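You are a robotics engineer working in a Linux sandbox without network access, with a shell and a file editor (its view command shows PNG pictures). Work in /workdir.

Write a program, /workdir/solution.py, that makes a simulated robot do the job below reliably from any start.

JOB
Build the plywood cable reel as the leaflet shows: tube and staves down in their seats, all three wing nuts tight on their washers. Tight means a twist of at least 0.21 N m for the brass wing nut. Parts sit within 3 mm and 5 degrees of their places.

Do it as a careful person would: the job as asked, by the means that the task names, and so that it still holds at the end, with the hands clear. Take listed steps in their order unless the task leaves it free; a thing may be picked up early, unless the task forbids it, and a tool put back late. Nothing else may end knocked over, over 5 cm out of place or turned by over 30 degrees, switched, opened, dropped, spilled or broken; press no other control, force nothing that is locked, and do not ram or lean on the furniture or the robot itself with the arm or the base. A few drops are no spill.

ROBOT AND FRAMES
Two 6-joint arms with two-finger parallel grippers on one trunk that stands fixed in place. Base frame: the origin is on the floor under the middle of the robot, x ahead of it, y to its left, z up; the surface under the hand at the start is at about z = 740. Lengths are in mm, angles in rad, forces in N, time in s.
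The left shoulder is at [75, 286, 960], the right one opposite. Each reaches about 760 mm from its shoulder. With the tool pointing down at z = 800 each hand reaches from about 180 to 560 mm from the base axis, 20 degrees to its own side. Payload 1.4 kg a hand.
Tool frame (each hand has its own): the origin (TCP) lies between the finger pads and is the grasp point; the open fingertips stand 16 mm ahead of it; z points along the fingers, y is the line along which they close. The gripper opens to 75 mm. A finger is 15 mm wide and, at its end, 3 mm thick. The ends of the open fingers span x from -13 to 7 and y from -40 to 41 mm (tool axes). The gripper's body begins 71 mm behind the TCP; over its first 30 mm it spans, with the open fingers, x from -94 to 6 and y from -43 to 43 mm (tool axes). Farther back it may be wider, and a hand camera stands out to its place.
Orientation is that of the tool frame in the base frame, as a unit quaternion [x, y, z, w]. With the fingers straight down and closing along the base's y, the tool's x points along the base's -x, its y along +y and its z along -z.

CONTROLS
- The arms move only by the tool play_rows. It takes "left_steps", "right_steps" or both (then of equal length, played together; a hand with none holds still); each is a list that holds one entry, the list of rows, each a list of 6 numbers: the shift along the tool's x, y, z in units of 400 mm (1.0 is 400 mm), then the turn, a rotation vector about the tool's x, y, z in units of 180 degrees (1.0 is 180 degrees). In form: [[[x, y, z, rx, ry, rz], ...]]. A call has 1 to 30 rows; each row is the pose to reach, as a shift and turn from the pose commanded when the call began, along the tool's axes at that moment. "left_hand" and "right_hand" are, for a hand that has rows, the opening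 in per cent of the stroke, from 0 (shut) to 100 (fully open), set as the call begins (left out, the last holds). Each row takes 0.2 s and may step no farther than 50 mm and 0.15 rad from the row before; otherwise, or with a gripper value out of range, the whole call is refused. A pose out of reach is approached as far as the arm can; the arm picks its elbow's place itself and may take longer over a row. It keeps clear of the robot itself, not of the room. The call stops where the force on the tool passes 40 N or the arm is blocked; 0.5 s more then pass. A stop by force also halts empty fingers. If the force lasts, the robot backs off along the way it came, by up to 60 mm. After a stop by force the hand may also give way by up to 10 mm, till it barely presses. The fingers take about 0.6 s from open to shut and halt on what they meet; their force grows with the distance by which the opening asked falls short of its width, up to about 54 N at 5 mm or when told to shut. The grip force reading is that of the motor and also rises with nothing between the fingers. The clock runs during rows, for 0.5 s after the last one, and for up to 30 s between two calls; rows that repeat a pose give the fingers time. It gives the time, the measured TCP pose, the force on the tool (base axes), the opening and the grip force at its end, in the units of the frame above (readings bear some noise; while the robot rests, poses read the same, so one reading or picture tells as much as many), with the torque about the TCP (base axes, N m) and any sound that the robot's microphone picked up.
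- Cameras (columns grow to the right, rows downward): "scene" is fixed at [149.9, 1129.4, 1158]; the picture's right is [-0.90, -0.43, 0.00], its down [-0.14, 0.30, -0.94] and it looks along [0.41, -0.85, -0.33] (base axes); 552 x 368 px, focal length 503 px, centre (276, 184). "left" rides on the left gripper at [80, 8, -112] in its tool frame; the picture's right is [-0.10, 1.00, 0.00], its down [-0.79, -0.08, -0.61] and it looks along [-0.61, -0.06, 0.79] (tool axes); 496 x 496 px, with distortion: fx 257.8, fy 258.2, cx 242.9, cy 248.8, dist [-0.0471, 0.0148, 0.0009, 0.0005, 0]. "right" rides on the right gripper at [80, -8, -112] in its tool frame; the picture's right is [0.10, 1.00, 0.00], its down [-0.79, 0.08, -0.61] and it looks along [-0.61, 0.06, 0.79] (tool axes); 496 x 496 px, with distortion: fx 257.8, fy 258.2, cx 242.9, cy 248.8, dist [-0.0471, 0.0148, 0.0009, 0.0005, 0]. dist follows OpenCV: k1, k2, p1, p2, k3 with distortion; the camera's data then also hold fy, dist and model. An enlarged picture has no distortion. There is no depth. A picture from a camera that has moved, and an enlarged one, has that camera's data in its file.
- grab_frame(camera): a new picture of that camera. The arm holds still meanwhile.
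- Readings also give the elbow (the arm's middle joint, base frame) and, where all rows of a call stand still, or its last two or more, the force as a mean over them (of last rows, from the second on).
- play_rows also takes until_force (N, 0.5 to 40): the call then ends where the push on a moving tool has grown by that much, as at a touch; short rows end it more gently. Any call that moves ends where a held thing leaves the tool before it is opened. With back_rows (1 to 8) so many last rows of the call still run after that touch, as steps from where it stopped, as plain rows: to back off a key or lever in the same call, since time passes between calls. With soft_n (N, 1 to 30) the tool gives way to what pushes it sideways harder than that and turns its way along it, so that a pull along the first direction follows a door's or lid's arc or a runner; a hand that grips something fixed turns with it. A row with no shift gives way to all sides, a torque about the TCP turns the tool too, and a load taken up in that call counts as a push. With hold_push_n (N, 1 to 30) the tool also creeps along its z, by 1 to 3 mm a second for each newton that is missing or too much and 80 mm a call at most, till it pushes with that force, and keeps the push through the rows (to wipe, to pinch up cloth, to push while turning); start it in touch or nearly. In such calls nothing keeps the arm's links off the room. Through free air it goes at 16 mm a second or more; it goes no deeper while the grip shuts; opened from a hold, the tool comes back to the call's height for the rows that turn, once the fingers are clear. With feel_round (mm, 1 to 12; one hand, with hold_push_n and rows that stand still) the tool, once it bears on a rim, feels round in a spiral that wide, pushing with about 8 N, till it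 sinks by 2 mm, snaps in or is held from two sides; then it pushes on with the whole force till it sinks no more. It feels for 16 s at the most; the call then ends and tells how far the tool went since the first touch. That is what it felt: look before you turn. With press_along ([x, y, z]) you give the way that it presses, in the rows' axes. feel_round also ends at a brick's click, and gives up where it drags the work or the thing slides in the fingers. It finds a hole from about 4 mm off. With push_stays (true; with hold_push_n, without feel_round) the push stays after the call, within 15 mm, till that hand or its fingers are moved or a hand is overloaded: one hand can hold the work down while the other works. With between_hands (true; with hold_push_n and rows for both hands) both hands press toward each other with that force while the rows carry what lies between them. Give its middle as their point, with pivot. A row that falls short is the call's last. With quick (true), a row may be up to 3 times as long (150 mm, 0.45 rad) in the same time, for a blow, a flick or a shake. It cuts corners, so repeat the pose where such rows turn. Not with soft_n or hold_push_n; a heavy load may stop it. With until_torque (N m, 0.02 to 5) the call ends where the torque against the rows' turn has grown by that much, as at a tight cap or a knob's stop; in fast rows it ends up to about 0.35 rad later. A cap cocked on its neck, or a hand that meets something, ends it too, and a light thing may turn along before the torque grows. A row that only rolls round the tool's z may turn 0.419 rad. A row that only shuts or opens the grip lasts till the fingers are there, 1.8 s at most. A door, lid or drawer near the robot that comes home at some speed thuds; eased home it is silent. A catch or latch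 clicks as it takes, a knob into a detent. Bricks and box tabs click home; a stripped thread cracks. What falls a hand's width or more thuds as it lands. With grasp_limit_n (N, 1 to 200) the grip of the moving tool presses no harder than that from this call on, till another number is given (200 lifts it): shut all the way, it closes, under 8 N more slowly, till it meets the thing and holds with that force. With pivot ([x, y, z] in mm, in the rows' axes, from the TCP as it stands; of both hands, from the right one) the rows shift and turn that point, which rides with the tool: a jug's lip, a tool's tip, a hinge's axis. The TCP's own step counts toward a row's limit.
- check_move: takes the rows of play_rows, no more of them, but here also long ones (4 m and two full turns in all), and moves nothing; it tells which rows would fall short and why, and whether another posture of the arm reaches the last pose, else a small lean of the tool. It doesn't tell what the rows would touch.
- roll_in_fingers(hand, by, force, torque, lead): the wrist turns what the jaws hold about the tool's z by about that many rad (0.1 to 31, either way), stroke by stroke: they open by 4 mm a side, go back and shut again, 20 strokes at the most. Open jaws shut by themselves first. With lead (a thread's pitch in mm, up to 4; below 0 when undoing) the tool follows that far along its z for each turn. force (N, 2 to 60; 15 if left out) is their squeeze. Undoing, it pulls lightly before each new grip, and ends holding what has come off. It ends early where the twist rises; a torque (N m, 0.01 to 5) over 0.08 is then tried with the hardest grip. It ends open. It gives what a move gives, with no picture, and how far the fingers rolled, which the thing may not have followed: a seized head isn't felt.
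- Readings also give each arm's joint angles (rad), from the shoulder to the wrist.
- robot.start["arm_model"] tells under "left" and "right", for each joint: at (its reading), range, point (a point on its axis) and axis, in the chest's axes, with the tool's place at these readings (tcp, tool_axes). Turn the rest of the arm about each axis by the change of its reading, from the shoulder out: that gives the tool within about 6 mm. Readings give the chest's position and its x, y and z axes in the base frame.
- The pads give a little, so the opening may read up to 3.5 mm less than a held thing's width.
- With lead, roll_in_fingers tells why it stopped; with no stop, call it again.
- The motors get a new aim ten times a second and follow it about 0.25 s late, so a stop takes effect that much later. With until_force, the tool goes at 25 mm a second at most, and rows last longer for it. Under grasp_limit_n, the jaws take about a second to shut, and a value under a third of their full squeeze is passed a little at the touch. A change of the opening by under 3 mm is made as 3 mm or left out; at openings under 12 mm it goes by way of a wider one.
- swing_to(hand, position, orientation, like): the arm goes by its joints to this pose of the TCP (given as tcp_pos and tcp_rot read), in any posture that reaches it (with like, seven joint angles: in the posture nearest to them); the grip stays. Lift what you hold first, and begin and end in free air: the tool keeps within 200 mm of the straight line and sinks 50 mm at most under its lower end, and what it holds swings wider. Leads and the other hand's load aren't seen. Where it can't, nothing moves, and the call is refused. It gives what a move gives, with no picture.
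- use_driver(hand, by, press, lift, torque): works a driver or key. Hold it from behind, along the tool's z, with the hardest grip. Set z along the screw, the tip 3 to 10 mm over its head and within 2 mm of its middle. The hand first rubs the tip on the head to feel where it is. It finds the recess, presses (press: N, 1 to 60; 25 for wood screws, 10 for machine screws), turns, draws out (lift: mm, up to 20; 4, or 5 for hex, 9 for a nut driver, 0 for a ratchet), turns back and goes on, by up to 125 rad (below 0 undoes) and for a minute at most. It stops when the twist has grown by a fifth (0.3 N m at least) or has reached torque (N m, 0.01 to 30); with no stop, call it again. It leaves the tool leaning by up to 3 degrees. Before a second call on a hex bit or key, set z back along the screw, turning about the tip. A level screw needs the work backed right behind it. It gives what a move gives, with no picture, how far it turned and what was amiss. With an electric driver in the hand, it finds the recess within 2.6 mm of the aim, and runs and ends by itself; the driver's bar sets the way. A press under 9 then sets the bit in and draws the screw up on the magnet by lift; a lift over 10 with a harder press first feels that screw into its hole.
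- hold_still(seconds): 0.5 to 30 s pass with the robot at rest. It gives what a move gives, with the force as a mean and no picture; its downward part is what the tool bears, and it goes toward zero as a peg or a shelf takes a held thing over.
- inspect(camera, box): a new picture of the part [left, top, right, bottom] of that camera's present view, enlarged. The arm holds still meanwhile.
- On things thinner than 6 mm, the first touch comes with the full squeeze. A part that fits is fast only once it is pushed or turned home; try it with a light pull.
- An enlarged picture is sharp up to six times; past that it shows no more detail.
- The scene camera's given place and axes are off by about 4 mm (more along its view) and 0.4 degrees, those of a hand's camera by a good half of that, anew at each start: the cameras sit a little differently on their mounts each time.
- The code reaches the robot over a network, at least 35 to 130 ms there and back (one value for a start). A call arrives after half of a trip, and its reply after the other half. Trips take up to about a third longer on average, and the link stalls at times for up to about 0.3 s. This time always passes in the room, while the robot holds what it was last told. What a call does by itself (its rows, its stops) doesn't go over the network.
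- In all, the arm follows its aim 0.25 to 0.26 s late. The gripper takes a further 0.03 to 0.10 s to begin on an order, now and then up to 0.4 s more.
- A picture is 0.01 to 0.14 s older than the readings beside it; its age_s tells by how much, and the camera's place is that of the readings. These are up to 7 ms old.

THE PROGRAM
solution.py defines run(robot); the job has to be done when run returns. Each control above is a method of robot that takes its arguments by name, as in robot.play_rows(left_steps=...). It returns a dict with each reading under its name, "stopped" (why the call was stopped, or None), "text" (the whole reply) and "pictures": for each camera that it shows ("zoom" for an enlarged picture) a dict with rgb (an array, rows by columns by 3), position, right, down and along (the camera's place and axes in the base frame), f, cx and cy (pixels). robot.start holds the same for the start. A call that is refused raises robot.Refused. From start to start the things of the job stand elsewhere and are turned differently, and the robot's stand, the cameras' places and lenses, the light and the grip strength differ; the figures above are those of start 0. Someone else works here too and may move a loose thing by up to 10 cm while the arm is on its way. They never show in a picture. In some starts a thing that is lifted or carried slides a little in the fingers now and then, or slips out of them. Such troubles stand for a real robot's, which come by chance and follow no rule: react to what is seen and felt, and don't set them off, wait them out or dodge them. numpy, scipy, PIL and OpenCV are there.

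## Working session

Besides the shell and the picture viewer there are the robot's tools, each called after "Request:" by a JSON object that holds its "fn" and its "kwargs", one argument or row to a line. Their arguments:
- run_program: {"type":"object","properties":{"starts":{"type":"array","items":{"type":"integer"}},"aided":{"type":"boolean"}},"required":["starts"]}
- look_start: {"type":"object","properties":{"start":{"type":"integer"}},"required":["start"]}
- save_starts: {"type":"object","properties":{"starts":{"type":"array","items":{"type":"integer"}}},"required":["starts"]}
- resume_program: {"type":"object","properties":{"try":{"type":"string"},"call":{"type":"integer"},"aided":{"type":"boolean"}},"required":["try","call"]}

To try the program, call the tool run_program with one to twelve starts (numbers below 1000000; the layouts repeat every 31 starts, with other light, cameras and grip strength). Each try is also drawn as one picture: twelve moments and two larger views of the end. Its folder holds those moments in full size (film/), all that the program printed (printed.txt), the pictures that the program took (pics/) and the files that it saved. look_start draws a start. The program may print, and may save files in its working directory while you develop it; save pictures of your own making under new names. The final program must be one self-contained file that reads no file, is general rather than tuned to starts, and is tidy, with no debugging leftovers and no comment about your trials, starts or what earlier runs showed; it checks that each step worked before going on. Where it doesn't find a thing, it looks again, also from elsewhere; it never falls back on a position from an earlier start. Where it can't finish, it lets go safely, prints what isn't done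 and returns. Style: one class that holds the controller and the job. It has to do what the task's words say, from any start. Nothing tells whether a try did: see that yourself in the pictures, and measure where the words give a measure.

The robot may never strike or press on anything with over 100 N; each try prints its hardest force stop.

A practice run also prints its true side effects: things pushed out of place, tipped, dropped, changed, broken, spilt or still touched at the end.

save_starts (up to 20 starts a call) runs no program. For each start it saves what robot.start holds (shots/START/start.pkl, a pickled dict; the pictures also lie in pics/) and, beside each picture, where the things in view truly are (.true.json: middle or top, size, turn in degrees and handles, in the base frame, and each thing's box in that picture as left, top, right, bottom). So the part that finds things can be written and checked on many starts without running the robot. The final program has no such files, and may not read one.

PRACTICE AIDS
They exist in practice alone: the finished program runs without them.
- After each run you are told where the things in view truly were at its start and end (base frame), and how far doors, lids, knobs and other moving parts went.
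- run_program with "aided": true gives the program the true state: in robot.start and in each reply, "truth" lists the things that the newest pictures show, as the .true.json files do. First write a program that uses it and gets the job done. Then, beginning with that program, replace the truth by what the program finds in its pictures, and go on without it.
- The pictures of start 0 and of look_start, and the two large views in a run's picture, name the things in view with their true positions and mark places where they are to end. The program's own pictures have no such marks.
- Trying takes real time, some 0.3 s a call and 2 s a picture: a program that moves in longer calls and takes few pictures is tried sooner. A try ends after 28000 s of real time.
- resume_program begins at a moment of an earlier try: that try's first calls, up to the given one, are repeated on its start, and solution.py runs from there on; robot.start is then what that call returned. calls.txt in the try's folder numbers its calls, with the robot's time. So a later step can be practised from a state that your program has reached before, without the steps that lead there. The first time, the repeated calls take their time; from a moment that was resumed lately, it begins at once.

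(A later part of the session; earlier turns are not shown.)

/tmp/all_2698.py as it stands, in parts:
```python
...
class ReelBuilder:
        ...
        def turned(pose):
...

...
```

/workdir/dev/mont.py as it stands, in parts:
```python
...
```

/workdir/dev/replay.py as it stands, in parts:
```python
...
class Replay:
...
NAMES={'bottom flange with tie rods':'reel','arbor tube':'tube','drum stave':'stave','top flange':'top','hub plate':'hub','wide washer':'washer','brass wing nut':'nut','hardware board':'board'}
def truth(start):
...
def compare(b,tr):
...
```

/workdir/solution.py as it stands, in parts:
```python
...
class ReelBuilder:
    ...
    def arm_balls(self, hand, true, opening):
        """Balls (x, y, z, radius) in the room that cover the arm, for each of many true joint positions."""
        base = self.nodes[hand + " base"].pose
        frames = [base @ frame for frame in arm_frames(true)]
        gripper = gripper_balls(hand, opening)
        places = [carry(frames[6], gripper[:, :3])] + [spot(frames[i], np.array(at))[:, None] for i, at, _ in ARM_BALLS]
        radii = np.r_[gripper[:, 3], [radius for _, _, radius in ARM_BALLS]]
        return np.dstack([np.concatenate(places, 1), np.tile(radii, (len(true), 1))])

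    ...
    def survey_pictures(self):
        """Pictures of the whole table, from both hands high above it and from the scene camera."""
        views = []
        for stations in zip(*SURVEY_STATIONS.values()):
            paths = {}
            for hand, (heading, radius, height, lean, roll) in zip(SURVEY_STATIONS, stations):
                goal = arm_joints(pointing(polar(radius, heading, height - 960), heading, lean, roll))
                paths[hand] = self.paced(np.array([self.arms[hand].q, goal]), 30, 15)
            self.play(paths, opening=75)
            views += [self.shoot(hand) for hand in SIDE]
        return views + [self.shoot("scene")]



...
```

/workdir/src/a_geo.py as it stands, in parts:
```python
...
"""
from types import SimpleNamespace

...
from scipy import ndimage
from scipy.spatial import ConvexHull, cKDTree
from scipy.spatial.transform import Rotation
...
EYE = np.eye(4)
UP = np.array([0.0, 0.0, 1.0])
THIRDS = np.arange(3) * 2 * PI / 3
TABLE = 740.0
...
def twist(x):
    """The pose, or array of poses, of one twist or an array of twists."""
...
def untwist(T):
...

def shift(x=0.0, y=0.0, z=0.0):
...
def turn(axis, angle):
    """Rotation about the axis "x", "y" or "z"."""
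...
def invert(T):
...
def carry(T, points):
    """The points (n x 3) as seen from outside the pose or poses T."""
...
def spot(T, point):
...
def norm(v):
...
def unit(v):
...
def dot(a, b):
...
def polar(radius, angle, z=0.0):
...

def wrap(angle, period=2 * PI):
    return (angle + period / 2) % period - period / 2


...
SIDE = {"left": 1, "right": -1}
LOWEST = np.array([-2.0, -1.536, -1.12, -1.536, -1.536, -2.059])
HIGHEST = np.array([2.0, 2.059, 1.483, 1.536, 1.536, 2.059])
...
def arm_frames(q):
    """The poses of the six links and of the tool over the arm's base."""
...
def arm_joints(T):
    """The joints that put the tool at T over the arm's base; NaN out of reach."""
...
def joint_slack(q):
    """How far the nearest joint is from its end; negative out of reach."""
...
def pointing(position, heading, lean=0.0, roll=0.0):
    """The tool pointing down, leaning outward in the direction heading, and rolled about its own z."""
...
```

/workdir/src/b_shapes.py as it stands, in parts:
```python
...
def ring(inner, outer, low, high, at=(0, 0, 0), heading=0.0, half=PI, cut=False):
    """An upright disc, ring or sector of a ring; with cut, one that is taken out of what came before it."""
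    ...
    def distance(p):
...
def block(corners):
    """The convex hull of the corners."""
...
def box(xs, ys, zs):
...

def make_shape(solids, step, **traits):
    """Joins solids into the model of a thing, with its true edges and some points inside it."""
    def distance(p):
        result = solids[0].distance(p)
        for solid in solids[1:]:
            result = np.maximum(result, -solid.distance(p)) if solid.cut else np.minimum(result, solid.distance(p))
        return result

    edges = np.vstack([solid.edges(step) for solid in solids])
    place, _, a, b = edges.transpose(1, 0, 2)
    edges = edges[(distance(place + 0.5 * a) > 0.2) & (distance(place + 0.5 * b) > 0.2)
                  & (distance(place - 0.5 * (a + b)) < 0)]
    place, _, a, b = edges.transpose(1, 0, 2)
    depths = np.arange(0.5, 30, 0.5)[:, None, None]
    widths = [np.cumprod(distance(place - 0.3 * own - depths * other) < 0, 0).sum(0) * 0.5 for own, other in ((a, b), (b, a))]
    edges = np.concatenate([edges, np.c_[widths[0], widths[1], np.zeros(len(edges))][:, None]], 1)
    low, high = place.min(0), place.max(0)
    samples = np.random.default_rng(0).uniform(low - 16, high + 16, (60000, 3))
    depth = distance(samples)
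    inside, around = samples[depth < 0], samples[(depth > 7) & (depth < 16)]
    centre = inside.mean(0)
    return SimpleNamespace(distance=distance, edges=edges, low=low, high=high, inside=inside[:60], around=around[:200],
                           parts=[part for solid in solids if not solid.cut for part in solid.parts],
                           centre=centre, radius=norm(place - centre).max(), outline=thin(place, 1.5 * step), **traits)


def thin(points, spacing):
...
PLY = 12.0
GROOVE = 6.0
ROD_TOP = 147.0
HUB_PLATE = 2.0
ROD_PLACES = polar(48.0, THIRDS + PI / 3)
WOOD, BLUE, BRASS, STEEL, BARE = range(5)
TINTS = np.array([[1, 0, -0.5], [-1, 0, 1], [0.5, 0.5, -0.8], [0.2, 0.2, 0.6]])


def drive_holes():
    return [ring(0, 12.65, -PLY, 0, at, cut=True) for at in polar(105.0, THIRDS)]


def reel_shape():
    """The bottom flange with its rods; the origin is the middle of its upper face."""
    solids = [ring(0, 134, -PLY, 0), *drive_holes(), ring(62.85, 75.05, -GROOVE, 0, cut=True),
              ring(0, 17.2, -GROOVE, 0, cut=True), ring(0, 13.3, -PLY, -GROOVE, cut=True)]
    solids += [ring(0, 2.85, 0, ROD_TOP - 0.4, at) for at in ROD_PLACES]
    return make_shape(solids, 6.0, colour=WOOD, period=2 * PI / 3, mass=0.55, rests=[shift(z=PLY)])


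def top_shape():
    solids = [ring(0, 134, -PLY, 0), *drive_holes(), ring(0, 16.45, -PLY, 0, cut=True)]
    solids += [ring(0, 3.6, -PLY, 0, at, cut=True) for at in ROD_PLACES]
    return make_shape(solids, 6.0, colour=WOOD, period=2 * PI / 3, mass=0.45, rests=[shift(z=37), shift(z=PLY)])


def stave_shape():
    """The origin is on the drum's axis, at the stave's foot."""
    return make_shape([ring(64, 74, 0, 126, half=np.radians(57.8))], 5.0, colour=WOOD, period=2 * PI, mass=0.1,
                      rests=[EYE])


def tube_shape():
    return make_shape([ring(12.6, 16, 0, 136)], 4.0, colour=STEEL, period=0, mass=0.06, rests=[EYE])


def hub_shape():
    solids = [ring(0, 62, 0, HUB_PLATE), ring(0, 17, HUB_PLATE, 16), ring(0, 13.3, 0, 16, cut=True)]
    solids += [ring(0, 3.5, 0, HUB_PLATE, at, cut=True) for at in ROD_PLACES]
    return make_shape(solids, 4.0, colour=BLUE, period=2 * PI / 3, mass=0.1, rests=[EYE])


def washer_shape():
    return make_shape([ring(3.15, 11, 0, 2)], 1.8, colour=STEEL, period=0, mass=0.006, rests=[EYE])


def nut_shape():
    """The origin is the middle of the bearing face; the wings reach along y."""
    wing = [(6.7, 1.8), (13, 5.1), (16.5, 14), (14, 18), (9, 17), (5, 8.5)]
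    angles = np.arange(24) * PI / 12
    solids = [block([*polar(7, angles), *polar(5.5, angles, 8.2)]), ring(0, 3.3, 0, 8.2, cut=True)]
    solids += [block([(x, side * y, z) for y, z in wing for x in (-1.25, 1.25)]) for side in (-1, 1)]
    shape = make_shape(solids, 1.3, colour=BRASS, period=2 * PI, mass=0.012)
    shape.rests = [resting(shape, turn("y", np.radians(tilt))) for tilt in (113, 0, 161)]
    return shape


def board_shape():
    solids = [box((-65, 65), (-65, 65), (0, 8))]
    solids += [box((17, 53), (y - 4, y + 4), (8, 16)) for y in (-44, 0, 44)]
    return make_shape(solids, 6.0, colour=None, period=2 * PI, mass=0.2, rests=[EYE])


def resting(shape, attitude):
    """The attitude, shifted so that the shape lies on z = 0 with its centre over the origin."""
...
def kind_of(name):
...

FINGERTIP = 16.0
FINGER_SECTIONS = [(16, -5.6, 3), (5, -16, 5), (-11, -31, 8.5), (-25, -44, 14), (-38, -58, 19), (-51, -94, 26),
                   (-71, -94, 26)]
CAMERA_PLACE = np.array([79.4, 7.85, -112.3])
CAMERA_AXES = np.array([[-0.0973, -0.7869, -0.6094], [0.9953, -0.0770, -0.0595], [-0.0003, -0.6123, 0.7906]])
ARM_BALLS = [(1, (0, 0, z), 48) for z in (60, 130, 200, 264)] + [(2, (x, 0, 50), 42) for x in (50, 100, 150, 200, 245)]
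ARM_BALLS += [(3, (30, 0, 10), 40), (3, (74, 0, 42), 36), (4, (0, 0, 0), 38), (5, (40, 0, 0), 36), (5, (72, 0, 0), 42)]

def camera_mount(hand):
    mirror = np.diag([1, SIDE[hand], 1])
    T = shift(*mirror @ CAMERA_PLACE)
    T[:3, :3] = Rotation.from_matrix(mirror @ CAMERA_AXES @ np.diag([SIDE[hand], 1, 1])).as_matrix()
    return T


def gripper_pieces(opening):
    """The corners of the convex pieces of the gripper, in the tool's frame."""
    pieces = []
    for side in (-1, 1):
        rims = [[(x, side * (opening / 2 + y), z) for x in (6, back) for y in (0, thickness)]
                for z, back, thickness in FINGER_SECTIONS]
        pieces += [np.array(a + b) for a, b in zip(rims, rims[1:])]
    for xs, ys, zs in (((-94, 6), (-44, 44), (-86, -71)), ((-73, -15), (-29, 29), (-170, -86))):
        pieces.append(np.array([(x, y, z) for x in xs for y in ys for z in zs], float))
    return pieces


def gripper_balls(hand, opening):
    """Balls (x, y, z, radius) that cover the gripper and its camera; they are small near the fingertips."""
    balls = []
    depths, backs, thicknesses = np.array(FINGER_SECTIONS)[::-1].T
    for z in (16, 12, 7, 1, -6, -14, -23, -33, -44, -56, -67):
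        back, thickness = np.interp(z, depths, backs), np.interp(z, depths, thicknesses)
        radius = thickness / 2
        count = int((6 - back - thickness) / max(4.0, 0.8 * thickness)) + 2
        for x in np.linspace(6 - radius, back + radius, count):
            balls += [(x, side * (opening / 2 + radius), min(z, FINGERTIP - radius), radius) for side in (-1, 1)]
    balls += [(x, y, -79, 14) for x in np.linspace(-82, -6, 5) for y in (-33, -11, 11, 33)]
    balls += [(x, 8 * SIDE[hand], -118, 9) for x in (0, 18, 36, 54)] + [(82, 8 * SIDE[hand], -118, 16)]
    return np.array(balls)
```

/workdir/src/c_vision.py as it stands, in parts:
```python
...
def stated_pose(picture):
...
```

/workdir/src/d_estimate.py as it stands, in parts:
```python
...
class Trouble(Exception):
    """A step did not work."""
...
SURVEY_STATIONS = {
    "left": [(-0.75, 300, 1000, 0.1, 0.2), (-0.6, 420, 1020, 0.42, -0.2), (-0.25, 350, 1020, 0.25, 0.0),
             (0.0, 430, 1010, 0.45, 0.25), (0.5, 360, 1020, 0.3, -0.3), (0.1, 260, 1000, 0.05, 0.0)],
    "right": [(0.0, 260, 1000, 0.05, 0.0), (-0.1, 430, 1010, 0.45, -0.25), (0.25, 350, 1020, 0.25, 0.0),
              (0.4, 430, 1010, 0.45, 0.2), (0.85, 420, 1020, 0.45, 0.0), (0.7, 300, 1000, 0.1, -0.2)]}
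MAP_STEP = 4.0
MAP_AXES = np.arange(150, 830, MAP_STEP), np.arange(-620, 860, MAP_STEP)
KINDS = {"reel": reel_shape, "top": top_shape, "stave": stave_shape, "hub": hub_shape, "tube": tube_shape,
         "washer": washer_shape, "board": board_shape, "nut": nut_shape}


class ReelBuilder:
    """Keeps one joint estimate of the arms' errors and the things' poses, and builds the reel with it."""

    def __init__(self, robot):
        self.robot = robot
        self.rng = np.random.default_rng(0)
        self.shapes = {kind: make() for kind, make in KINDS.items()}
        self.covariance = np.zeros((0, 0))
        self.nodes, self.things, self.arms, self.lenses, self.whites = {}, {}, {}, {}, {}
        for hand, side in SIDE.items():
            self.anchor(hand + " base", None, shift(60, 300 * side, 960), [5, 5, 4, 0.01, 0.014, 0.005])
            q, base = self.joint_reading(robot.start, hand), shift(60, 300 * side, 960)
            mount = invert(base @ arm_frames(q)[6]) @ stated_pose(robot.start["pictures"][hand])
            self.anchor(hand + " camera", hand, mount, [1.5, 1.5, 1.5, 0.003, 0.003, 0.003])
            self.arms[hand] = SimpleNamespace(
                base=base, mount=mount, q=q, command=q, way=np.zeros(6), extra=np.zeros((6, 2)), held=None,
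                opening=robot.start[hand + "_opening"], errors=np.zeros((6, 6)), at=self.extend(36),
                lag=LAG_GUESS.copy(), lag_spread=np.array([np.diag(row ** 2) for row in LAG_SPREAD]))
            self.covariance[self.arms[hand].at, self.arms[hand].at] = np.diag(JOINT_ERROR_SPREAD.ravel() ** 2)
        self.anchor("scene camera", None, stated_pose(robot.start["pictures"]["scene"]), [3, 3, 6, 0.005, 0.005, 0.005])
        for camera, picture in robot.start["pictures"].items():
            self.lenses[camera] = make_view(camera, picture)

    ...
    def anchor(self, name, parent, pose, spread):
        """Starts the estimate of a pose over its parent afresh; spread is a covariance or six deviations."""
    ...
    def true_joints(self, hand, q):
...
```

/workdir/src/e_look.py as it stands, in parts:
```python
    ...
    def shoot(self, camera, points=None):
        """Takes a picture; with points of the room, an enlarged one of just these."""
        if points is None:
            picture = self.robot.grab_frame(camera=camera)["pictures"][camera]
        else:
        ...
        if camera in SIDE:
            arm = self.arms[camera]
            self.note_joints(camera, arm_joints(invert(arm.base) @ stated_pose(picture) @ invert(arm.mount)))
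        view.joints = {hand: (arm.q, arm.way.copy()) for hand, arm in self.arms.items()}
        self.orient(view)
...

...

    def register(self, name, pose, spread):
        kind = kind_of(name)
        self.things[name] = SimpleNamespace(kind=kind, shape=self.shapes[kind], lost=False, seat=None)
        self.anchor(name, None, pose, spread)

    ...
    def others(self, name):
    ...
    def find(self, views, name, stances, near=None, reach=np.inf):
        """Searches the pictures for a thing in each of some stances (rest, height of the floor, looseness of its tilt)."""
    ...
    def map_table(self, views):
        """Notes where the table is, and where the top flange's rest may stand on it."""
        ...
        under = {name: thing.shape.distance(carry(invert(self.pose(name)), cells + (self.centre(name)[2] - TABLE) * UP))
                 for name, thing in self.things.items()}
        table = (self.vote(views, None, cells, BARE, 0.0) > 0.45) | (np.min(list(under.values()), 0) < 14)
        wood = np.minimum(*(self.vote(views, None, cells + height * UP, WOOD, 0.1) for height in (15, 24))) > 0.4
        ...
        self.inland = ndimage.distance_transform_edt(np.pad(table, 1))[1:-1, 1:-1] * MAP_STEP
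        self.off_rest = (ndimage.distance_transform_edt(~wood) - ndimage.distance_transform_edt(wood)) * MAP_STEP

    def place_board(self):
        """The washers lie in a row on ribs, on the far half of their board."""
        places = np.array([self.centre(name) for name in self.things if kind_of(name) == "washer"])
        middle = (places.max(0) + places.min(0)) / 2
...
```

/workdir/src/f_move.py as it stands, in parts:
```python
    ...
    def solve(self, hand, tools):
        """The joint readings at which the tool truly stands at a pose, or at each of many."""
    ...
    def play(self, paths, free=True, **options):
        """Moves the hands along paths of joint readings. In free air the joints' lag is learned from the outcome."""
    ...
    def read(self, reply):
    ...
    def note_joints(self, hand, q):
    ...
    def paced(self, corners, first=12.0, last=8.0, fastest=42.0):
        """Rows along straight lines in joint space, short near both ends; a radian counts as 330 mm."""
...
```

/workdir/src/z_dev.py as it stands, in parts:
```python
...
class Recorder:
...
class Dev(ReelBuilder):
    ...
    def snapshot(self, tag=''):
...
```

```bash
cd /workdir && python3 - <<'E'
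import re
p='src/b_shapes.py'; s=open(p).read()
s=s.replace('''    solids += [ring(0, 2.85, 0, ROD_TOP - 0.4, at) for at in ROD_PLACES]
    return make_shape(solids, 6.0, colour=WOOD, period=2 * PI / 3, mass=0.55, rests=[shift(z=PLY)])
''','''    solids += [ring(0, 2.8, 0, ROD_TOP - 1.0, at) for at in ROD_PLACES]
    grasps = [pinch(rod + 75 * UP, heading, lean, 5.6, 24) for rod in ROD_PLACES for heading in HEADINGS
              for lean in (0.6, 0.8, 1.0)]
    return make_shape(solids, 6.0, grasps, colour=WOOD, period=2 * PI / 3, mass=0.55, rests=[shift(z=PLY)])


def rod_shape():
    """The threaded end of a rod; the origin is its tip."""
    solids = [block([*polar(3.0, HEADINGS, -22.0), *polar(3.0, HEADINGS, -1.2), *polar(1.85, HEADINGS)])]
    return make_shape(solids, 1.2, [], colour=STEEL, period=0, mass=0.0, rests=[])
''')
s=s.replace('''    return make_shape(solids, 6.0, colour=WOOD, period=2 * PI / 3, mass=0.45, rests=[shift(z=37), shift(z=PLY)])
''','''    grasps = []
    for hole, side, lean in product(THIRDS, (-1, 1), (0.2, 0.35, 0.5, 0.65, 0.8)):
        heading = hole + side * PI / 2
        point = polar(123.5, hole, -13.5) - polar(5.9 - 11.6 * lean, heading)
        grasps.append(pinch(point, heading, lean, 21, 11, 3 * abs(lean - 0.5), by_tips=True))
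    return make_shape(solids, 6.0, grasps, colour=WOOD, period=2 * PI / 3, mass=0.45, rests=[shift(z=37), shift(z=PLY)])
''')
s=s.replace('''    return make_shape([ring(64, 74, 0, 126, half=np.radians(57.8))], 5.0, colour=WOOD, period=2 * PI, mass=0.1,
                      rests=[EYE])
''','''    grasps = [pinch(polar(68.5, angle, 115 + 3 * max(lean, 0)), angle + side * PI / 2, lean, 11.5, 18, abs(lean - 0.2))
              for angle in np.linspace(-0.8, 0.8, 9) for side in (-1, 1) for lean in np.arange(-0.5, 1.1, 0.25)]
    grasps += [pinch(polar(68.7, -0.9 * side, 113), side * (PI / 2 - 0.85), lean, 11, 18, 1.0)
               for side in (-1, 1) for lean in (0.75, 1.0, 1.2, 1.4, 1.57)]
    return make_shape([ring(64, 74, 0, 126, half=np.radians(57.8))], 5.0, grasps, colour=WOOD, period=2 * PI, mass=0.1,
                      rests=[EYE])
''')
s=s.replace('''    return make_shape([ring(12.6, 16, 0, 136)], 4.0, colour=STEEL, period=0, mass=0.06, rests=[EYE])
''','''    grasps = [pinch(120 * UP, heading, lean, 32, 20, abs(lean - 0.2)) for heading in HEADINGS
              for lean in (-0.5, -0.25, 0, 0.25, 0.5, 0.75, 1.0, 1.2, 1.4, 1.57)]
    return make_shape([ring(12.6, 16, 0, 136)], 4.0, grasps, colour=STEEL, period=0, mass=0.06, rests=[EYE])
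''')
s=s.replace('''    return make_shape(solids, 4.0, colour=BLUE, period=2 * PI / 3, mass=0.1, rests=[EYE])
''','''    grasps = [pinch(HUB_PLATE * UP, heading, lean, 34, 16, abs(lean - 0.2), floor=True) for heading in HEADINGS
              for lean in (-0.4, -0.2, 0, 0.2, 0.4, 0.6, 0.75, 0.85)]
    return make_shape(solids, 4.0, grasps, colour=BLUE, period=2 * PI / 3, mass=0.1, rests=[EYE])
''')
s=s.replace('''    return make_shape([ring(3.15, 11, 0, 2)], 1.8, colour=STEEL, period=0, mass=0.006, rests=[EYE])
''','''    grasps = [pinch(-RIB * UP, heading, lean, 22, 14, abs(lean - 0.2), floor=True) for heading in HEADINGS
              for lean in (-0.2, 0, 0.2, 0.4, 0.6, 0.75)]
    grasps += [pinch(0 * UP, heading, 0.0, 22, 14, 8.0, floor=True) for heading in HEADINGS]
    return make_shape([ring(3.15, 11, 0, 2)], 1.8, grasps, colour=STEEL, period=0, mass=0.006, rests=[EYE])
''')
s=s.replace('''    angles = np.arange(24) * PI / 12
    solids = [block([*polar(7, angles), *polar(5.5, angles, 8.2)]), ring(0, 3.3, 0, 8.2, cut=True)]
''','''    solids = [block([*polar(7, HEADINGS), *polar(5.5, HEADINGS, 8.2)]), ring(0, 3.3, 0, 8.2, cut=True)]
''')
s=s.replace('''    shape = make_shape(solids, 1.3, colour=BRASS, period=2 * PI, mass=0.012)
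    shape.rests = [resting(shape, turn("y", np.radians(tilt))) for tilt in (113, 0, 161)]
    return shape
''','''    shape = make_shape(solids, 1.3, [], colour=BRASS, period=2 * PI, mass=0.012)
    shape.rests = [resting(shape, turn("y", np.radians(tilt))) for tilt in (113, 0, 161)]
    shape.grasps = [pinch(0 * UP, heading, NUT_LEAN, 13.5, 18, floor=True) for heading in (PI / 2, -PI / 2)]
    for rest in shape.rests:
        tips = spot(rest, 14 * UP) * [1, 1, 0]
        shape.grasps += [pinch(tips, heading, lean, 33, 14, 1.0, floor=True, rest=rest, final=False)
                         for heading in (0, PI) for lean in (0, 0.12) if rest is not shape.rests[1]]
        shape.grasps += [pinch(0 * UP, heading, lean, None, 50, 12.0, floor=True, rest=rest, final=False)
                         for heading in HEADINGS for lean in (0.3, 0.55, 0.8)]
    return shape
''')
s=s.replace('''    solids += [box((17, 53), (y - 4, y + 4), (8, 16)) for y in (-44, 0, 44)]
    return make_shape(solids, 6.0, colour=None,''','''    solids += [box((17, 53), (y - 4, y + 4), (8, 8 + RIB)) for y in (-44, 0, 44)]
    return make_shape(solids, 6.0, [], colour=None,''')
s=s.replace('def make_shape(solids, step, **traits):','def make_shape(solids, step, grasps, **traits):')
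s=s.replace('''centre=centre, radius=norm(place - centre).max(), outline=thin(place, 1.5 * step), **traits)''','''centre=centre, radius=norm(place - centre).max(), outline=thin(place, 1.5 * step),
                           grasps=grasps, **traits)''')
s=s.replace('''HUB_PLATE = 2.0
''','''HUB_PLATE = 2.0
RIB = 8.0
FINGERTIP = 16.0
HEADINGS = np.arange(24) * PI / 12
# At this lean the wrist's middle stands right over the grasp, so it keeps its place while a nut is turned.
NUT_LEAN = 0.26
''')
s=s.replace('''FINGERTIP = 16.0
FINGER_SECTIONS''','FINGER_SECTIONS')
s=s.replace('''def drive_holes():''','''def pinch(point, heading, lean, width, spare, cost=0.0, by_tips=False, floor=False, rest=EYE, final=True):
    """A grasp in a thing's frame, given for one of its rests. The point is the TCP, or by_tips the fingertips.

    With floor the fingertips stand on a surface there. Without a width, the thing turns as it likes in the jaws.
    """
    pose = pointing(point, heading, lean)
    if by_tips or floor:
        x = 5 * np.sin(1.6 * lean)
        pose = shift(z=6 * abs(np.sin(lean)) - x * np.sin(lean)) @ pose @ shift(-x, 0, -FINGERTIP)
    return SimpleNamespace(pose=invert(rest) @ pose, up=rest[2, :3], width=width, opening=(width or 0) + spare, cost=cost,
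                           floor=floor, final=final)


def drive_holes():''')
a=s.index('CAMERA_PLACE ='); b=s.index('ARM_BALLS = [(1')
s=s[:a]+s[b:]
a=s.index('def camera_mount'); b=s.index('def gripper_pieces')
s=s[:a]+s[b:]
s=s.replace('def gripper_balls(hand, opening):','@lru_cache(maxsize=None)\ndef gripper_balls(hand, opening):')
open(p,'w').write(s)
p='src/a_geo.py'; s=open(p).read()
s=s.replace('from types import','from functools import lru_cache\nfrom itertools import product\nfrom types import').replace('from scipy.spatial import ConvexHull, cKDTree','from scipy.sparse.csgraph import dijkstra\nfrom scipy.spatial import ConvexHull')
open(p,'w').write(s)
p='src/d_estimate.py'; s=open(p).read()
s=s.replace('"nut": nut_shape}','"nut": nut_shape, "rod": rod_shape}')
s=s.replace('base=base, mount=mount, q=q,','base=base, mount=mount, pictures=1, q=q,')
open(p,'w').write(s)
p='src/e_look.py'; s=open(p).read()
s=s.replace('''            arm = self.arms[camera]
            self.note_joints(camera, arm_joints(invert(arm.base) @ stated_pose(picture) @ invert(arm.mount)))
''','''            arm, stated = self.arms[camera], invert(self.arms[camera].base) @ stated_pose(picture)
            arm.pictures += 1
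            arm.mount = arm.mount @ twist(untwist(invert(arm_frames(arm.q)[6] @ arm.mount) @ stated) / arm.pictures)
            self.note_joints(camera, arm_joints(stated @ invert(arm.mount)))
''')
s=s.replace('''        self.off_rest = (ndimage.distance_transform_edt(~wood) - ndimage.distance_transform_edt(wood)) * MAP_STEP
''','''        self.off_rest, self.off_back = (
            (ndimage.distance_transform_edt(~area) - ndimage.distance_transform_edt(area)) * MAP_STEP
            for area in (wood, ~table & (cells[..., 0] > 620) & (np.abs(cells[..., 1] - 150) < 600)))
''')
open(p,'w').write(s)
E
cat > dev/r1.py <<'E'
exec(open('/workdir/dev/replay.py').read())
S={k:m() for k,m in KINDS.items()}
print({k:(len(s.grasps),len(s.edges)) for k,s in S.items()})
def best(P,kind,hand):
    G=np.array([g.pose for g in S[kind].grasps]); q=arm_joints(invert(shift(60,300*SIDE[hand],960))@P@G); sl=joint_slack(q); return int((sl>0.06).sum())
for s in range(31):
    o=[]
    for t in truth(s):
        k=NAMES.get(t['name']); c=np.array(t['centre'],float); y=np.radians(t['yaw'])
        if k=='top': P=shift(c[0],c[1],772)@turn('z',y-PI/2)
        elif k=='hub': P=shift(c[0],c[1],740)
        elif k=='tube': P=shift(c[0],c[1],740)
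        elif k=='stave': P=shift(c[0],c[1],740)@turn('z',y)@shift(-54)
        elif k=='reel': o.append('reel r%.0f'%norm(c[:2]-[60,300])); continue
        elif k=='nut': o.append('nut r%.0f t%d'%(min(norm(c[:2]-[60,300]),norm(c[:2]-[60,-300])),t['tilt'])); continue
        else: continue
        n=[best(P,k,h) for h in SIDE]
        if max(n)<4 or (k=='top' and n[0]<6): o.append('%s %s r%.0f'%(k.upper(),n,min(norm(c[:2]-[60,300]),norm(c[:2]-[60,-300]))))
    print(s,' | '.join(sorted(o)))
E
python3 dev/r1.py
```

```text
{'reel': (216, 1361), 'top': (30, 674), 'stave': (136, 717), 'hub': (192, 475), 'tube': (240, 548), 'washer': (168, 121), 'board': (0, 234), 'nut': (226, 334), 'rod': (0, 504)}
0 nut r296 t113 | nut r354 t113 | nut r383 t113 | reel r472
1 nut r321 t113 | nut r326 t113 | nut r481 t113 | reel r438
2 nut r423 t113 | nut r508 t113 | nut r531 t113 | reel r466
3 nut r268 t113 | nut r503 t113 | nut r635 t113 | reel r429
4 nut r342 t113 | nut r394 t113 | nut r516 t113 | reel r470
5 nut r263 t113 | nut r270 t113 | nut r518 t113 | reel r459
6 nut r238 t113 | nut r334 t113 | nut r542 t113 | reel r378
7 nut r259 t113 | nut r275 t113 | nut r294 t113 | reel r446
8 nut r330 t113 | nut r396 t113 | nut r463 t113 | reel r436
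9 nut r277 t113 | nut r298 t113 | nut r409 t113 | reel r496
10 HUB [0, 0] r702 | nut r358 t113 | nut r378 t113 | nut r518 t113 | reel r476
11 STAVE [0, 0] r678 | nut r365 t113 | nut r375 t113 | nut r560 t113 | reel r438
12 nut r271 t91 | nut r339 t113 | nut r399 t113 | reel r576
13 nut r223 t113 | nut r264 t113 | nut r309 t113 | reel r440
14 nut r326 t113 | nut r340 t113 | nut r446 t113 | reel r518
15 nut r263 t113 | nut r288 t113 | nut r485 t113 | reel r427
16 nut r274 t113 | nut r489 t113 | nut r650 t113 | reel r434
17 nut r281 t113 | nut r343 t113 | nut r451 t113 | reel r492
18 nut r321 t113 | nut r378 t113 | nut r490 t113 | reel r353
19 nut r217 t113 | nut r322 t113 | nut r327 t113 | reel r416
20 nut r397 t113 | nut r466 t113 | nut r468 t113 | reel r410
21 nut r295 t113 | nut r378 t0 | nut r523 t113 | reel r457
22 nut r303 t113 | nut r305 t113 | nut r370 t113 | reel r452
23 nut r288 t113 | nut r481 t113 | nut r501 t113 | reel r455
24 nut r307 t113 | nut r397 t0 | nut r545 t113 | reel r479
25 nut r259 t113 | nut r296 t113 | nut r298 t161 | reel r424
26 nut r392 t113 | nut r433 t113 | nut r434 t113 | reel r341
27 nut r334 t113 | nut r410 t113 | nut r512 t113 | reel r445
28 HUB [0, 3] r680 | nut r386 t113 | nut r450 t113 | nut r556 t113 | reel r437
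29 nut r304 t113 | nut r319 t113 | nut r325 t113 | reel r461
30 nut r284 t113 | nut r287 t113 | nut r354 t113 | reel r476
```

```bash
cd /workdir && cat > src/g_plan.py <<'E'
    # ------------------------------------------------------------ planning

    def arm_balls(self, hand, true, opening):
        """Balls (x, y, z, radius) in the room that cover the arm, for each of many true joint positions."""
        base = self.nodes[hand + " base"].pose
        frames = [base @ frame for frame in arm_frames(true)]
        gripper = gripper_balls(hand, round(opening))
        places = [carry(frames[6], gripper[:, :3])] + [spot(frames[i], np.array(at))[:, None] for i, at, _ in ARM_BALLS]
        radii = np.r_[gripper[:, 3], [radius for _, _, radius in ARM_BALLS]]
        return np.dstack([np.concatenate(places, 1), np.tile(radii, (len(true), 1))])

    def gaps(self, hand, q, opening, ignore=(), held=None, both_arms=False):
        """The least gap between the arm and each obstacle (rows), for each of many joint readings (columns)."""
        true = self.true_joints(hand, q)
        tools = self.nodes[hand + " base"].pose @ arm_frames(true)[6]
        balls = self.arm_balls(hand, true, opening)
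        places, radii = balls[..., :3], balls[..., 3]
        radii = radii + 0.04 * np.clip(norm(places - spot(tools, FINGERTIP * UP)[:, None]) - 15, 0, 300)
        outer = np.r_[np.ones(balls.shape[1] - len(ARM_BALLS)), [link > 2 for link, _, _ in ARM_BALLS]] > 0
        gaps = [(places[..., 0] - radii - PLATFORM_FRONT)[:, outer].min(1)]
        if held is not None:
            outline = self.things[held].shape.outline
            points = carry(tools @ self.nodes[held].pose, outline[::len(outline) // 150 + 1])
            places, radii = np.concatenate([places, points], 1), np.c_[radii, np.zeros(points.shape[:2])]
            gaps.append(points[..., 0].min(1) - PLATFORM_FRONT)
        cells, heights = map_cells(places), places[..., 2] - TABLE
        fields = [heights, np.maximum(self.off_rest[cells], heights - REST_HEIGHT), self.off_back[cells] + 10]
        for name in self.others(held):
            if name not in ignore and self.nodes[name].parent != hand:
                shape, local = self.things[name].shape, carry(invert(self.pose(name)), places)
                field = norm(local - np.clip(local, shape.low, shape.high))
                near = field < radii + 40
                field[near] = shape.distance(local[near])
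                fields.append(field)
        if both_arms:
            other, arm = OTHER[hand], self.arms[OTHER[hand]]
            balls = self.arm_balls(other, self.true_joints(other, arm.q)[None], arm.opening)[0]
            fields += [norm(places - ball[:3]) - ball[3] - 10 for ball in balls[balls[:, 3] > 12]]
        return np.array(gaps + [(field - radii).min(1) for field in fields])

    def route(self, hand, goal, opening):
        """Rows of joint readings that lead through free air to the goal."""
        arm = self.arms[hand]
        ends = np.array([arm.q, goal])

        def room(q):
            return self.gaps(hand, q, opening, held=arm.held, both_arms=True).min(0)

        def length(a, b):
            return norm((a - b) * JOINT_LEVERS)

        least = np.minimum(0.6 * room(ends), room(ends) - 1.5)

        def too_close(q):
            return room(q) < np.minimum(TRANSIT_GAP, (least + 0.12 * length(q[:, None], ends)).min(1))

        lifts = np.array([[0, -1, 0, 1, 0, 0], [0, -1, 1, 0, 0, 0], [0, -1, 0.5, 0.5, 0, 0], [0, -0.5, -0.5, 1, 0, 0]])
        detours = (np.array([0.1, 0.22, 0.4, 0.7])[:, None, None] * lifts).reshape(-1, 6)
        vias = (np.linspace(*ends, 4)[:, None] + detours).reshape(-1, 6)
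        for _ in range(3):
            vias = np.clip(vias, LOWEST + 0.06, HIGHEST - 0.06)
            nodes = np.vstack([ends, vias[~too_close(vias)]])
            costs, checked = length(nodes[:, None], nodes) + 30, set()
            while True:
                distances, before = dijkstra(costs, indices=0, return_predecessors=True)
                if np.isinf(distances[1]) or len(checked) > 400:
                    break
                chain = [1]
                while chain[0]:
                    chain.insert(0, before[chain[0]])
                legs = [leg for leg in zip(chain, chain[1:]) if leg not in checked]
                if not legs:
                    return self.paced(nodes[chain])
                for a, b in legs:
                    checked.add((a, b))
                    if too_close(np.linspace(nodes[a], nodes[b], int(costs[a, b] / 14) + 2)[1:-1]).any():
                        costs[a, b] = costs[b, a] = np.inf
                        break
            vias = np.vstack([nodes[2:], vias + self.rng.normal(size=vias.shape) * [0.3, 0.2, 0.2, 0.3, 0.3, 0.3]])
        raise Trouble(f"no free way for the {hand} arm")

    def approach(self, name, pose, grasp):
        """Poses of the tool on the way to a grasp of the thing at a pose."""
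        tool = pose @ grasp
        back = unit(UP - tool[:3, 2])
        if self.things[name].kind == "top":
            back = pose[:3, 2]
        return [shift(*back * distance) @ tool for distance in (HOVER, 0.4 * HOVER, 0)]

    def entry(self, name, seat):
        """The poses through which a part goes into its seat."""
        steps = SEATINGS[self.things[name].kind].entry
        return [seat @ shift(out, 0, up) for out, up in steps]

    def path_cost(self, hand, name, tools, opening, ignore=()):
        """What it costs to pass through each of many series of tool poses: near obstacles or near the joints' ends."""
        q = self.solve(hand, tools)
        slack = joint_slack(q).min(1)
        costs, fine = np.full(len(tools), np.inf), slack > 0.035
        if fine.any():
            gaps = self.gaps(hand, q[fine].reshape(-1, 6), opening, ignore).reshape(-1, fine.sum(), tools.shape[1]).min(2)
            crowding = 3 * (np.clip(1 - gaps / 10, 0, 2) ** 2).sum(0)
            costs[fine] = np.where(gaps.min(0) > -1.2, crowding + strain(slack[fine]), np.inf)
        return costs

    def room_at(self, places, name):
        """How far level places are from the table's edges, the rest, the way kept for the reel and other things."""
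        cells = map_cells(places)
        rooms = [self.inland[cells], self.off_rest[cells]]
        for other in self.others(name):
            if self.nodes[other].parent is None:
                outline = carry(self.pose(other), self.things[other].shape.outline)[:, :2]
                planes = ConvexHull(outline).equations
                rooms.append((places[..., :2] @ planes[:, :2].T + planes[:, 2]).max(-1))
        if self.kept is not None:
            rooms.append(segment_distance(places[..., :2], *self.kept) - SWEEP)
        return np.min(rooms, 0)

    def spots(self, name):
        """Where a thing may be set down: the poses as released, the poses it then comes to, and their costs."""
        thing = self.things[name]
        shape, yaws = thing.shape, turn("z", HEADINGS[::2] + self.rng.uniform(0, PI / 6))
        rest = shape.rests[0]
        if thing.kind == "nut":
            rest = max(shape.rests, key=lambda rest: rest[2, :3] @ self.pose(name)[2, :3])
        rest = shift(*-spot(rest, shape.centre)[:2]) @ rest
        places = np.c_[self.rng.uniform((200, -480), (580, 520), (900, 2)), np.full(900, TABLE)]
        room = self.room_at(places, name) - norm(carry(rest, shape.outline)[:, :2]).max()
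        fees = 3 * np.clip(1 - room / 70, 0, 1) + norm(places - self.centre(name)) / 300
        chosen = []
        for i in np.argsort(fees):
            if room[i] > 14 and len(chosen) < 45 and all(norm(places[i] - places[j]) > 45 for j in chosen):
                chosen.append(i)
        gets = (shift(*places[chosen].T)[:, None] @ yaws @ rest).reshape(-1, 4, 4)
        puts, fees = shift(z=RIB * (thing.kind == "washer")) @ gets, np.repeat(fees[chosen], len(yaws))
        if thing.kind == "nut" and self.things["top"].seat is not None:
            places = polar(100.0, (THIRDS[:, None] + [0.6, 1.05, 1.5]).ravel())
            upright = self.pose("top") @ (shift(*places.T)[:, None] @ turn("z", HEADINGS)).reshape(-1, 4, 4)
            for tilt in (0.0, 0.2, 0.32, 0.45):
                tilted = upright @ shift(7) @ turn("y", tilt) @ shift(-7)
                puts, gets = np.vstack([puts, tilted]), np.vstack([gets, upright])
                fees = np.r_[fees, np.full(len(upright), 8 * tilt)]
        return puts, gets, fees

    def plan(self, name, seats):
        """The first move of the cheapest chain of picks and puts that brings a thing to one of the seats.

        Without seats, any free spot will do. Gives the hand, the grasp, the pose to bring it to, and whether that ends it.
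        """
        thing, holder = self.things[name], self.nodes[name].parent
        grasps, hands = list(thing.shape.grasps), list(SIDE)
        if holder in SIDE:
            grasps.append(SimpleNamespace(**{**vars(thing.grasp), "pose": invert(self.nodes[name].pose)}))
        puts, gets, fees = self.spots(name)
        staging = 0 if seats is None else len(puts)
        if seats is not None:
            puts, fees = np.vstack([puts, seats]), np.r_[fees, np.zeros(len(seats))]
        gets = np.vstack([self.pose(name)[None], gets[:staging]])
        poses, ups, floors, finals, costs = (np.array([getattr(grasp, key) for grasp in grasps])
                                             for key in ("pose", "up", "floor", "final", "cost"))
        rough = np.array([grasp.width is None for grasp in grasps])
        get_costs, put_costs = (np.array([self.reach_cost(hand, nodes[:, None] @ poses) for hand in hands])
                                for nodes in (gets, puts))
        get_costs[:, floors & (gets[:, 2, :3] @ ups.T < 0.97)] = np.inf
        put_costs[:, rough & (puts[:, 2, :3] @ ups.T < 0.99)] = np.inf
        if seats is not None:
            put_costs[:, staging:, ~finals] = np.inf
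        for hand, index in thing.failed:
            costs[index] += 4
        get_checked, put_checked = np.zeros(get_costs.shape, bool), np.zeros(put_costs.shape, bool)
        if holder in SIDE:
            get_costs[:, 0], get_costs[..., -1], get_checked[:, 0] = np.inf, np.inf, True
            get_costs[hands.index(holder), 0, -1] = 0

        def check(table, checked, h, node, totals, pose, seated):
            picks = [g for g in np.argsort(totals)[:10] if np.isfinite(totals[g]) and not checked[h, node, g]]
            for opening in {grasps[g].opening for g in picks}:
                batch = [g for g in picks if grasps[g].opening == opening]
                table[h, node, batch] = self.move_cost(hands[h], name, pose, poses[batch], opening, seated)
                checked[h, node, batch] = True

        for _ in range(600):
            values = fees + np.where(np.arange(len(puts)) < staging, np.inf, 0.0)
            for _ in range(4):
                onward = put_costs + values[:, None]
                totals = get_costs + costs + onward.min(1)[:, None]
                values[:staging] = fees[:staging] + totals[:, 1:].min((0, 2)) + REGRASP_COST
            if np.isinf(totals[:, 0].min()):
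                break
            chain, node = [], 0
            while not chain or chain[-1][3] < staging and len(chain) < 5:
                h, g = np.unravel_index(totals[:, node].argmin(), totals[:, node].shape)
                chain.append((h, g, node, onward[h, :, g].argmin()))
                node = chain[-1][3] + 1
            if all(get_checked[h, node, g] and put_checked[h, target, g] for h, g, node, target in chain):
                h, g, _, target = chain[0]
                self.chain = [(hands[h], g, round(totals[h, node, g], 1), puts[target][:3, 3].round()) for h, g, node, target in chain]
                return SimpleNamespace(hand=hands[h], grasp=grasps[g], index=g, place=puts[target], last=target >= staging,
                                       result=gets[target + 1] if target < staging else puts[target])
            for h, g, node, target in chain:
                if not get_checked[h, node, g]:
                    check(get_costs, get_checked, h, node, totals[h, node], gets[node], False)
                if not put_checked[h, target, g]:
                    check(put_costs, put_checked, h, target, get_costs[h, node] + costs + onward[h, target], puts[target],
                          seats is not None and target >= staging)
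        raise Trouble(f"no way to move the {name}")

    def reach_cost(self, hand, tools):
        """A quick guess of what it costs to hold the tool at each of many poses."""
        true = arm_joints(invert(self.nodes[hand + " base"].pose) @ tools)
        slack = joint_slack(true - self.arms[hand].errors[0])
        return np.where(slack > 0.02, strain(slack), np.inf)

    def move_cost(self, hand, name, pose, grasps, opening, seated):
        """What it costs to come to a thing at a pose, or to its seat, with each of some grasps and to leave it again."""
        tools = np.array([self.approach(name, pose, grasp) for grasp in grasps])
        if not seated:
            return self.path_cost(hand, name, tools, opening, [name]) + self.own_cost(name, grasps, opening)
        entries = np.array(self.entry(name, pose))[None] @ grasps[:, None]
        costs = self.path_cost(hand, name, np.concatenate([entries, tools], 1), opening, [name])
        if self.things[name].kind == "nut":
            costs += self.path_cost(hand, name, self.stroke(hand, pose)[None] @ grasps[:, None], opening, [name])
        return costs

    def own_cost(self, name, grasps, opening):
        """Infinite where the open gripper would touch the thing that it is to grasp."""
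        balls = gripper_balls("left", round(opening))
        gaps = self.things[name].shape.distance(carry(grasps, balls[:, :3])) - balls[:, 3]
        return np.where(gaps.min(1) > -1.2, 0.0, np.inf)

    def stroke(self, hand, start):
        """The poses of a nut during its first turn onto the thread."""
        return start @ turn("z", -np.linspace(0, FIRST_STROKE, 6))

E
python3 - <<'E'
p='/workdir/src/d_estimate.py'; s=open(p).read()
s=s.replace('''KINDS = {"reel"''','''OTHER = {"left": "right", "right": "left"}
JOINT_LEVERS = np.array([400, 400, 350, 240, 200, 120])
PLATFORM_FRONT = 125.0
REST_HEIGHT = 25.0
TRANSIT_GAP = 25.0
HOVER = 50.0
SWEEP = 160.0
REGRASP_COST = 8.0
FIRST_STROKE = 3.5
# Per kind: the height of the seat over the reel, how far above it the part first meets its guide, how far above it the
# part is let go, and the way in (outward, upward).
SEATINGS = {kind: SimpleNamespace(height=height, guide=guide, release=release, entry=entry)
            for kind, height, guide, release, entry in [
                ("tube", -GROOVE, GROOVE, 0, [(0, 45), (0, 20), (0, 0)]),
                ("stave", -GROOVE, GROOVE, 0, [(25, 35), (0, 20), (0, 0)]),
                ("top", 132, 27, 0, [(0, 55), (0, 40), (0, 0)]),
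                ("hub", 132, 15, 0, [(0, 45), (0, 28), (0, 0)]),
                ("washer", 134, 13, RIB, [(0, 42), (0, 26), (0, RIB)]),
                ("nut", 136, 11, 2, [(0, 42), (0, 24), (0, 2)])]}
KINDS = {"reel"''')
s=s.replace('''class ReelBuilder:''','''def map_cells(places):
    return tuple(np.clip(np.rint((places[..., i] - axis[0]) / MAP_STEP).astype(int), 0, len(axis) - 1)
                 for i, axis in enumerate(MAP_AXES))


def strain(slack):
    """The cost of coming near the end of a joint."""
    return 4 * np.clip(1 - slack / 0.3, 0, 1) ** 2


class ReelBuilder:''')
s=s.replace('''self.whites = {}, {}, {}, {}, {}
''','''self.whites = {}, {}, {}, {}, {}
        self.kept = None
''')
open(p,'w').write(s)
p='/workdir/src/a_geo.py'; s=open(p).read()
s=s.replace('''def wrap(angle''','''def segment_distance(points, start, end):
    share = np.clip(dot(points - start, end - start) / (dot(end - start, end - start) + 1e-9), 0, 1)
    return norm(points - start - share[..., None] * (end - start))


def wrap(angle''')
open(p,'w').write(s)
p='/workdir/src/e_look.py'; s=open(p).read()
s=s.replace('''    def register(self, name, pose, spread):
        kind = kind_of(name)
        self.things[name] = SimpleNamespace(kind=kind, shape=self.shapes[kind], lost=False, seat=None)
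        self.anchor(name, None, pose, spread)''','''    def register(self, name, pose, spread, parent=None):
        kind = kind_of(name)
        self.things[name] = SimpleNamespace(kind=kind, shape=self.shapes[kind], lost=False, seat=None, grasp=None, failed=[])
        self.anchor(name, parent, pose, spread)''')
open(p,'w').write(s)
p='/workdir/src/g_plan.py'; s=open(p).read()
s=s.replace('''        tools = np.array([self.approach(name, pose, grasp) for grasp in grasps])
        if not seated:
            return self.path_cost(hand, name, tools, opening, [name]) + self.own_cost(name, grasps, opening)
        entries = np.array(self.entry(name, pose))[None] @ grasps[:, None]
        costs = self.path_cost(hand, name, np.concatenate([entries, tools], 1), opening, [name])
''','''        entry = self.entry(name, pose) if seated else [pose]
        tools = np.array([[step @ grasp for step in entry[:-1]] + self.approach(name, entry[-1], grasp) for grasp in grasps])
        costs = self.path_cost(hand, name, tools, opening, [name]) + self.own_cost(name, grasps, opening)
''')
s=s.replace('self.stroke(hand, pose)[None] @ grasps[:, None], opening, [name])','self.stroke(entry[1])[None] @ grasps[:, None], opening, [name])').replace('def stroke(self, hand, start)','def stroke(self, start)')
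s=s.replace('''        get_costs, put_costs = (np.array([self.reach_cost(hand, nodes[:, None] @ poses) for hand in hands])
                                for nodes in (gets, puts))''','''        get_costs, put_costs = (np.array([self.reach_cost(hand, nodes[:, None] @ poses) for hand in hands])
                                for nodes in (gets, puts))
        if thing.kind == "nut" and seats is not None:
            put_costs[:, staging:] += [self.reach_cost(hand, self.stroke(seats)[-1][:, None] @ poses) for hand in hands]''')
s=s.replace('''        return start @ turn("z", -np.linspace(0, FIRST_STROKE, 6))''','''        return np.array([start @ turn("z", -angle) for angle in np.linspace(0, FIRST_STROKE, 6)])''')
open(p,'w').write(s)
E
cat > src/h_job.py <<'E'
    # ------------------------------------------------------------ the job

    def survey_pictures(self):
        """Pictures of the whole table, from both hands high above it and from the scene camera."""
        views = []
        for stations in zip(*SURVEY_STATIONS.values()):
            paths = {}
            for hand, (heading, radius, height, lean, roll) in zip(SURVEY_STATIONS, stations):
                goal = arm_joints(pointing(polar(radius, heading, height - 960), heading, lean, roll))
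                paths[hand] = self.paced(np.array([self.arms[hand].q, goal]), 30, 15)
            self.play(paths, opening=75)
            views += [self.shoot(hand) for hand in SIDE]
        return views + [self.shoot("scene")]

    def stances(self, name):
        """The ways in which a thing may lie: its rest, the height of its floor, and how loose its tilt is."""
        kind = kind_of(name)
        rests = self.shapes[kind].rests
        if kind == "top":
            return [(rests[0], TABLE, 0.12)]
        if kind == "washer":
            return [(EYE, TABLE + 16, 0.01), (EYE, TABLE + 4, 0.04)]
        if kind == "nut":
            return [(rest, TABLE + 3, 0.06) for rest in rests]
        return [(rests[0], TABLE, 0.002 if kind == "reel" else 0.004)]

    def survey(self):
        """Finds the parts and maps the table. What stays hidden is searched for again when it is needed."""
        views = self.survey_pictures()
        for name in PARTS:
            if not self.find(views, name, self.stances(name)):
                self.register(name, shift(450, 0, TABLE), np.ones(6))
                self.things[name].lost = True
        self.place_board()
        self.map_table(views)
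        for k, place in enumerate(ROD_PLACES):
            self.register(f"rod {k}", shift(*place + ROD_TOP * UP), [0.2, 0.2, 0.4, 0.002, 0.002, 0.001], "reel")

    def seats(self, name):
        """The poses in the room at which a part may be mounted."""
        kind = kind_of(name)
        yaws = {"stave": np.zeros(1), "top": THIRDS, "hub": THIRDS}.get(kind, HEADINGS)
        places = [EYE]
        if kind == "stave":
            places = turn("z", THIRDS + PI / 3)
        elif kind in ("washer", "nut"):
            places = [shift(*self.nodes[f"rod {k}"].pose[:2, 3]) for k in range(3)]
        taken = [thing.seat for thing in self.things.values() if thing.kind == kind and thing.seat is not None]
        seats = np.array([shift(z=SEATINGS[kind].height) @ place @ turn("z", yaw) for place in places for yaw in yaws])
        centre = self.shapes[kind].centre
        return self.pose("reel") @ seats[[all(norm(spot(seat, centre) - spot(other, centre)) > 20 for other in taken)
                                          for seat in seats]]

    def choose_station(self):
        """The nearest free place for the reel at which the left hand can turn a nut on each rod, and what is in the way."""
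        here, base = self.centre("reel")[:2], self.nodes["left base"].pose[:2, 3]
        places = np.vstack([here, np.stack(np.meshgrid(np.arange(280, 560, 8.0), np.arange(-60, 460, 8.0)), -1).reshape(-1, 2)])
        drags, radii = norm(places - here), norm(places - base)
        sweeps = np.where(drags > 0, SWEEP - 20 + np.minimum(drags / 6, 20), 0)
        costs = drags / 60 + (np.maximum(radii - STATION_RADIUS, 0) / 9) ** 2 + (np.maximum(330 - radii, 0) / 20) ** 2
        costs += 2 * (drags > 0) + (np.maximum(140 - self.inland[map_cells(places)], 0) / 15) ** 2 * (drags > 0)
        costs += np.where(self.off_rest[map_cells(places)] < sweeps, 1000, 0)
        blockers = {}
        for name in self.others("reel"):
            if self.nodes[name].parent is None:
                outline = carry(self.pose(name), self.things[name].shape.outline)[:, None, :2]
                overlap = sweeps - segment_distance(outline, here, places).min(0)
                if kind_of(name) in ("board", "washer", "top"):
                    costs += (np.maximum(overlap, 0) / 3) ** 2
                else:
                    blockers[name] = overlap > 0
                    costs += 4 * blockers[name]
        best = costs.argmin()
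        return places[best], [name for name, blocks in blockers.items() if blocks[best]]

E
python3 - <<'E'
p='/workdir/src/d_estimate.py'; s=open(p).read()
s=s.replace('''REGRASP_COST''','''STATION_RADIUS = 395.0
REGRASP_COST''',1)
s=s.replace('''KINDS = {"reel"''','''PARTS = ["reel", "top", "stave 0", "stave 1", "stave 2", "hub", "tube", "washer 0", "washer 1", "washer 2", "nut 0", "nut 1",
         "nut 2"]
KINDS = {"reel"''')
open(p,'w').write(s)
p='/workdir/src/e_look.py'; s=open(p).read()
s=s.replace('''for name, thing in self.things.items()}
        table =''','''for name, thing in self.things.items() if not thing.lost}
        table =''')
s=s.replace('''for name in self.things if kind_of(name) == "washer"])''','''for name in self.others(None) if kind_of(name) == "washer"])''')
open(p,'w').write(s)
E
cat > dev/p4.py <<'E'
exec(open('/workdir/dev/replay.py').read())
for s in map(int,sys.argv[1:]):
    b=Dev(Recorder(Replay(glob.glob(f'/workdir/runs/01[012]_start{s}')[0]))); t0=time.time(); b.survey()
    os.makedirs(f'/workdir/snaps/{s}',exist_ok=True); os.chdir(f'/workdir/snaps/{s}'); os.system('rm -f *.pkl'); pickle_n=b.robot.n; b.say=lambda *a:None; st=b.__dict__.pop('say'); b.snapshot()
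    print(s,round(time.time()-t0),[f for f in b.finds if f[1]<0.75],compare(b,truth(s)) if 0 else '',b.centre('reel').round(),b.choose_station())
E
(python3 dev/p4.py 0 1 2 3 4 5 > /tmp/a.txt 2>&1 & python3 dev/p4.py 6 7 8 9 10 11 > /tmp/b.txt 2>&1; wait); grep -v SNAP /tmp/a.txt /tmp/b.txt
```

```text
/tmp/a.txt:0 19 []  [510. 159. 747.] (array([432., 180.]), ['nut 2'])
/tmp/a.txt:1 21 []  [484. 199. 747.] (array([456., 236.]), [])
/tmp/a.txt:2 22 []  [511. 208. 747.] (array([448., 228.]), [])
/tmp/a.txt:3 19 []  [489. 262. 747.] (array([456., 276.]), [])
/tmp/a.txt:4 19 []  [521. 207. 747.] (array([448., 212.]), [])
/tmp/a.txt:5 23 [('nut 2', 0.53)]  [507. 195. 747.] (array([448., 204.]), [])
/tmp/b.txt:6 19 []  [428. 218. 747.] (array([427.72, 218.36]), [])
/tmp/b.txt:7 18 []  [495. 184. 747.] (array([472., 260.]), [])
/tmp/b.txt:8 22 []  [472. 170. 747.] (array([440., 180.]), [])
/tmp/b.txt:9 16 []  [536. 161. 747.] (array([440., 204.]), [])
/tmp/b.txt:10 22 [('nut 2', 0.61)]  [527. 201. 747.] (array([456., 236.]), [])
/tmp/b.txt:11 23 []  [500. 286. 747.] (array([456., 284.]), [])
```

```bash
cd /workdir && ls snaps/* | head -40 && wc -l src/*
```

```text
snaps/0:
snap_0019.pkl

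snaps/1:
snap_0019.pkl

snaps/10:
snap_0019.pkl

snaps/11:
snap_0019.pkl

snaps/2:
snap_0019.pkl

snaps/3:
snap_0019.pkl

snaps/4:
snap_0019.pkl

snaps/5:
snap_0019.pkl

snaps/6:
snap_0019.pkl

snaps/7:
snap_0019.pkl

snaps/8:
snap_0019.pkl

snaps/9:
snap_0019.pkl
  174 src/a_geo.py
  273 src/b_shapes.py
  189 src/c_vision.py
  195 src/d_estimate.py
  315 src/e_look.py
  171 src/f_move.py
  234 src/g_plan.py
   75 src/h_job.py
   75 src/z_dev.py
 1701 total
```

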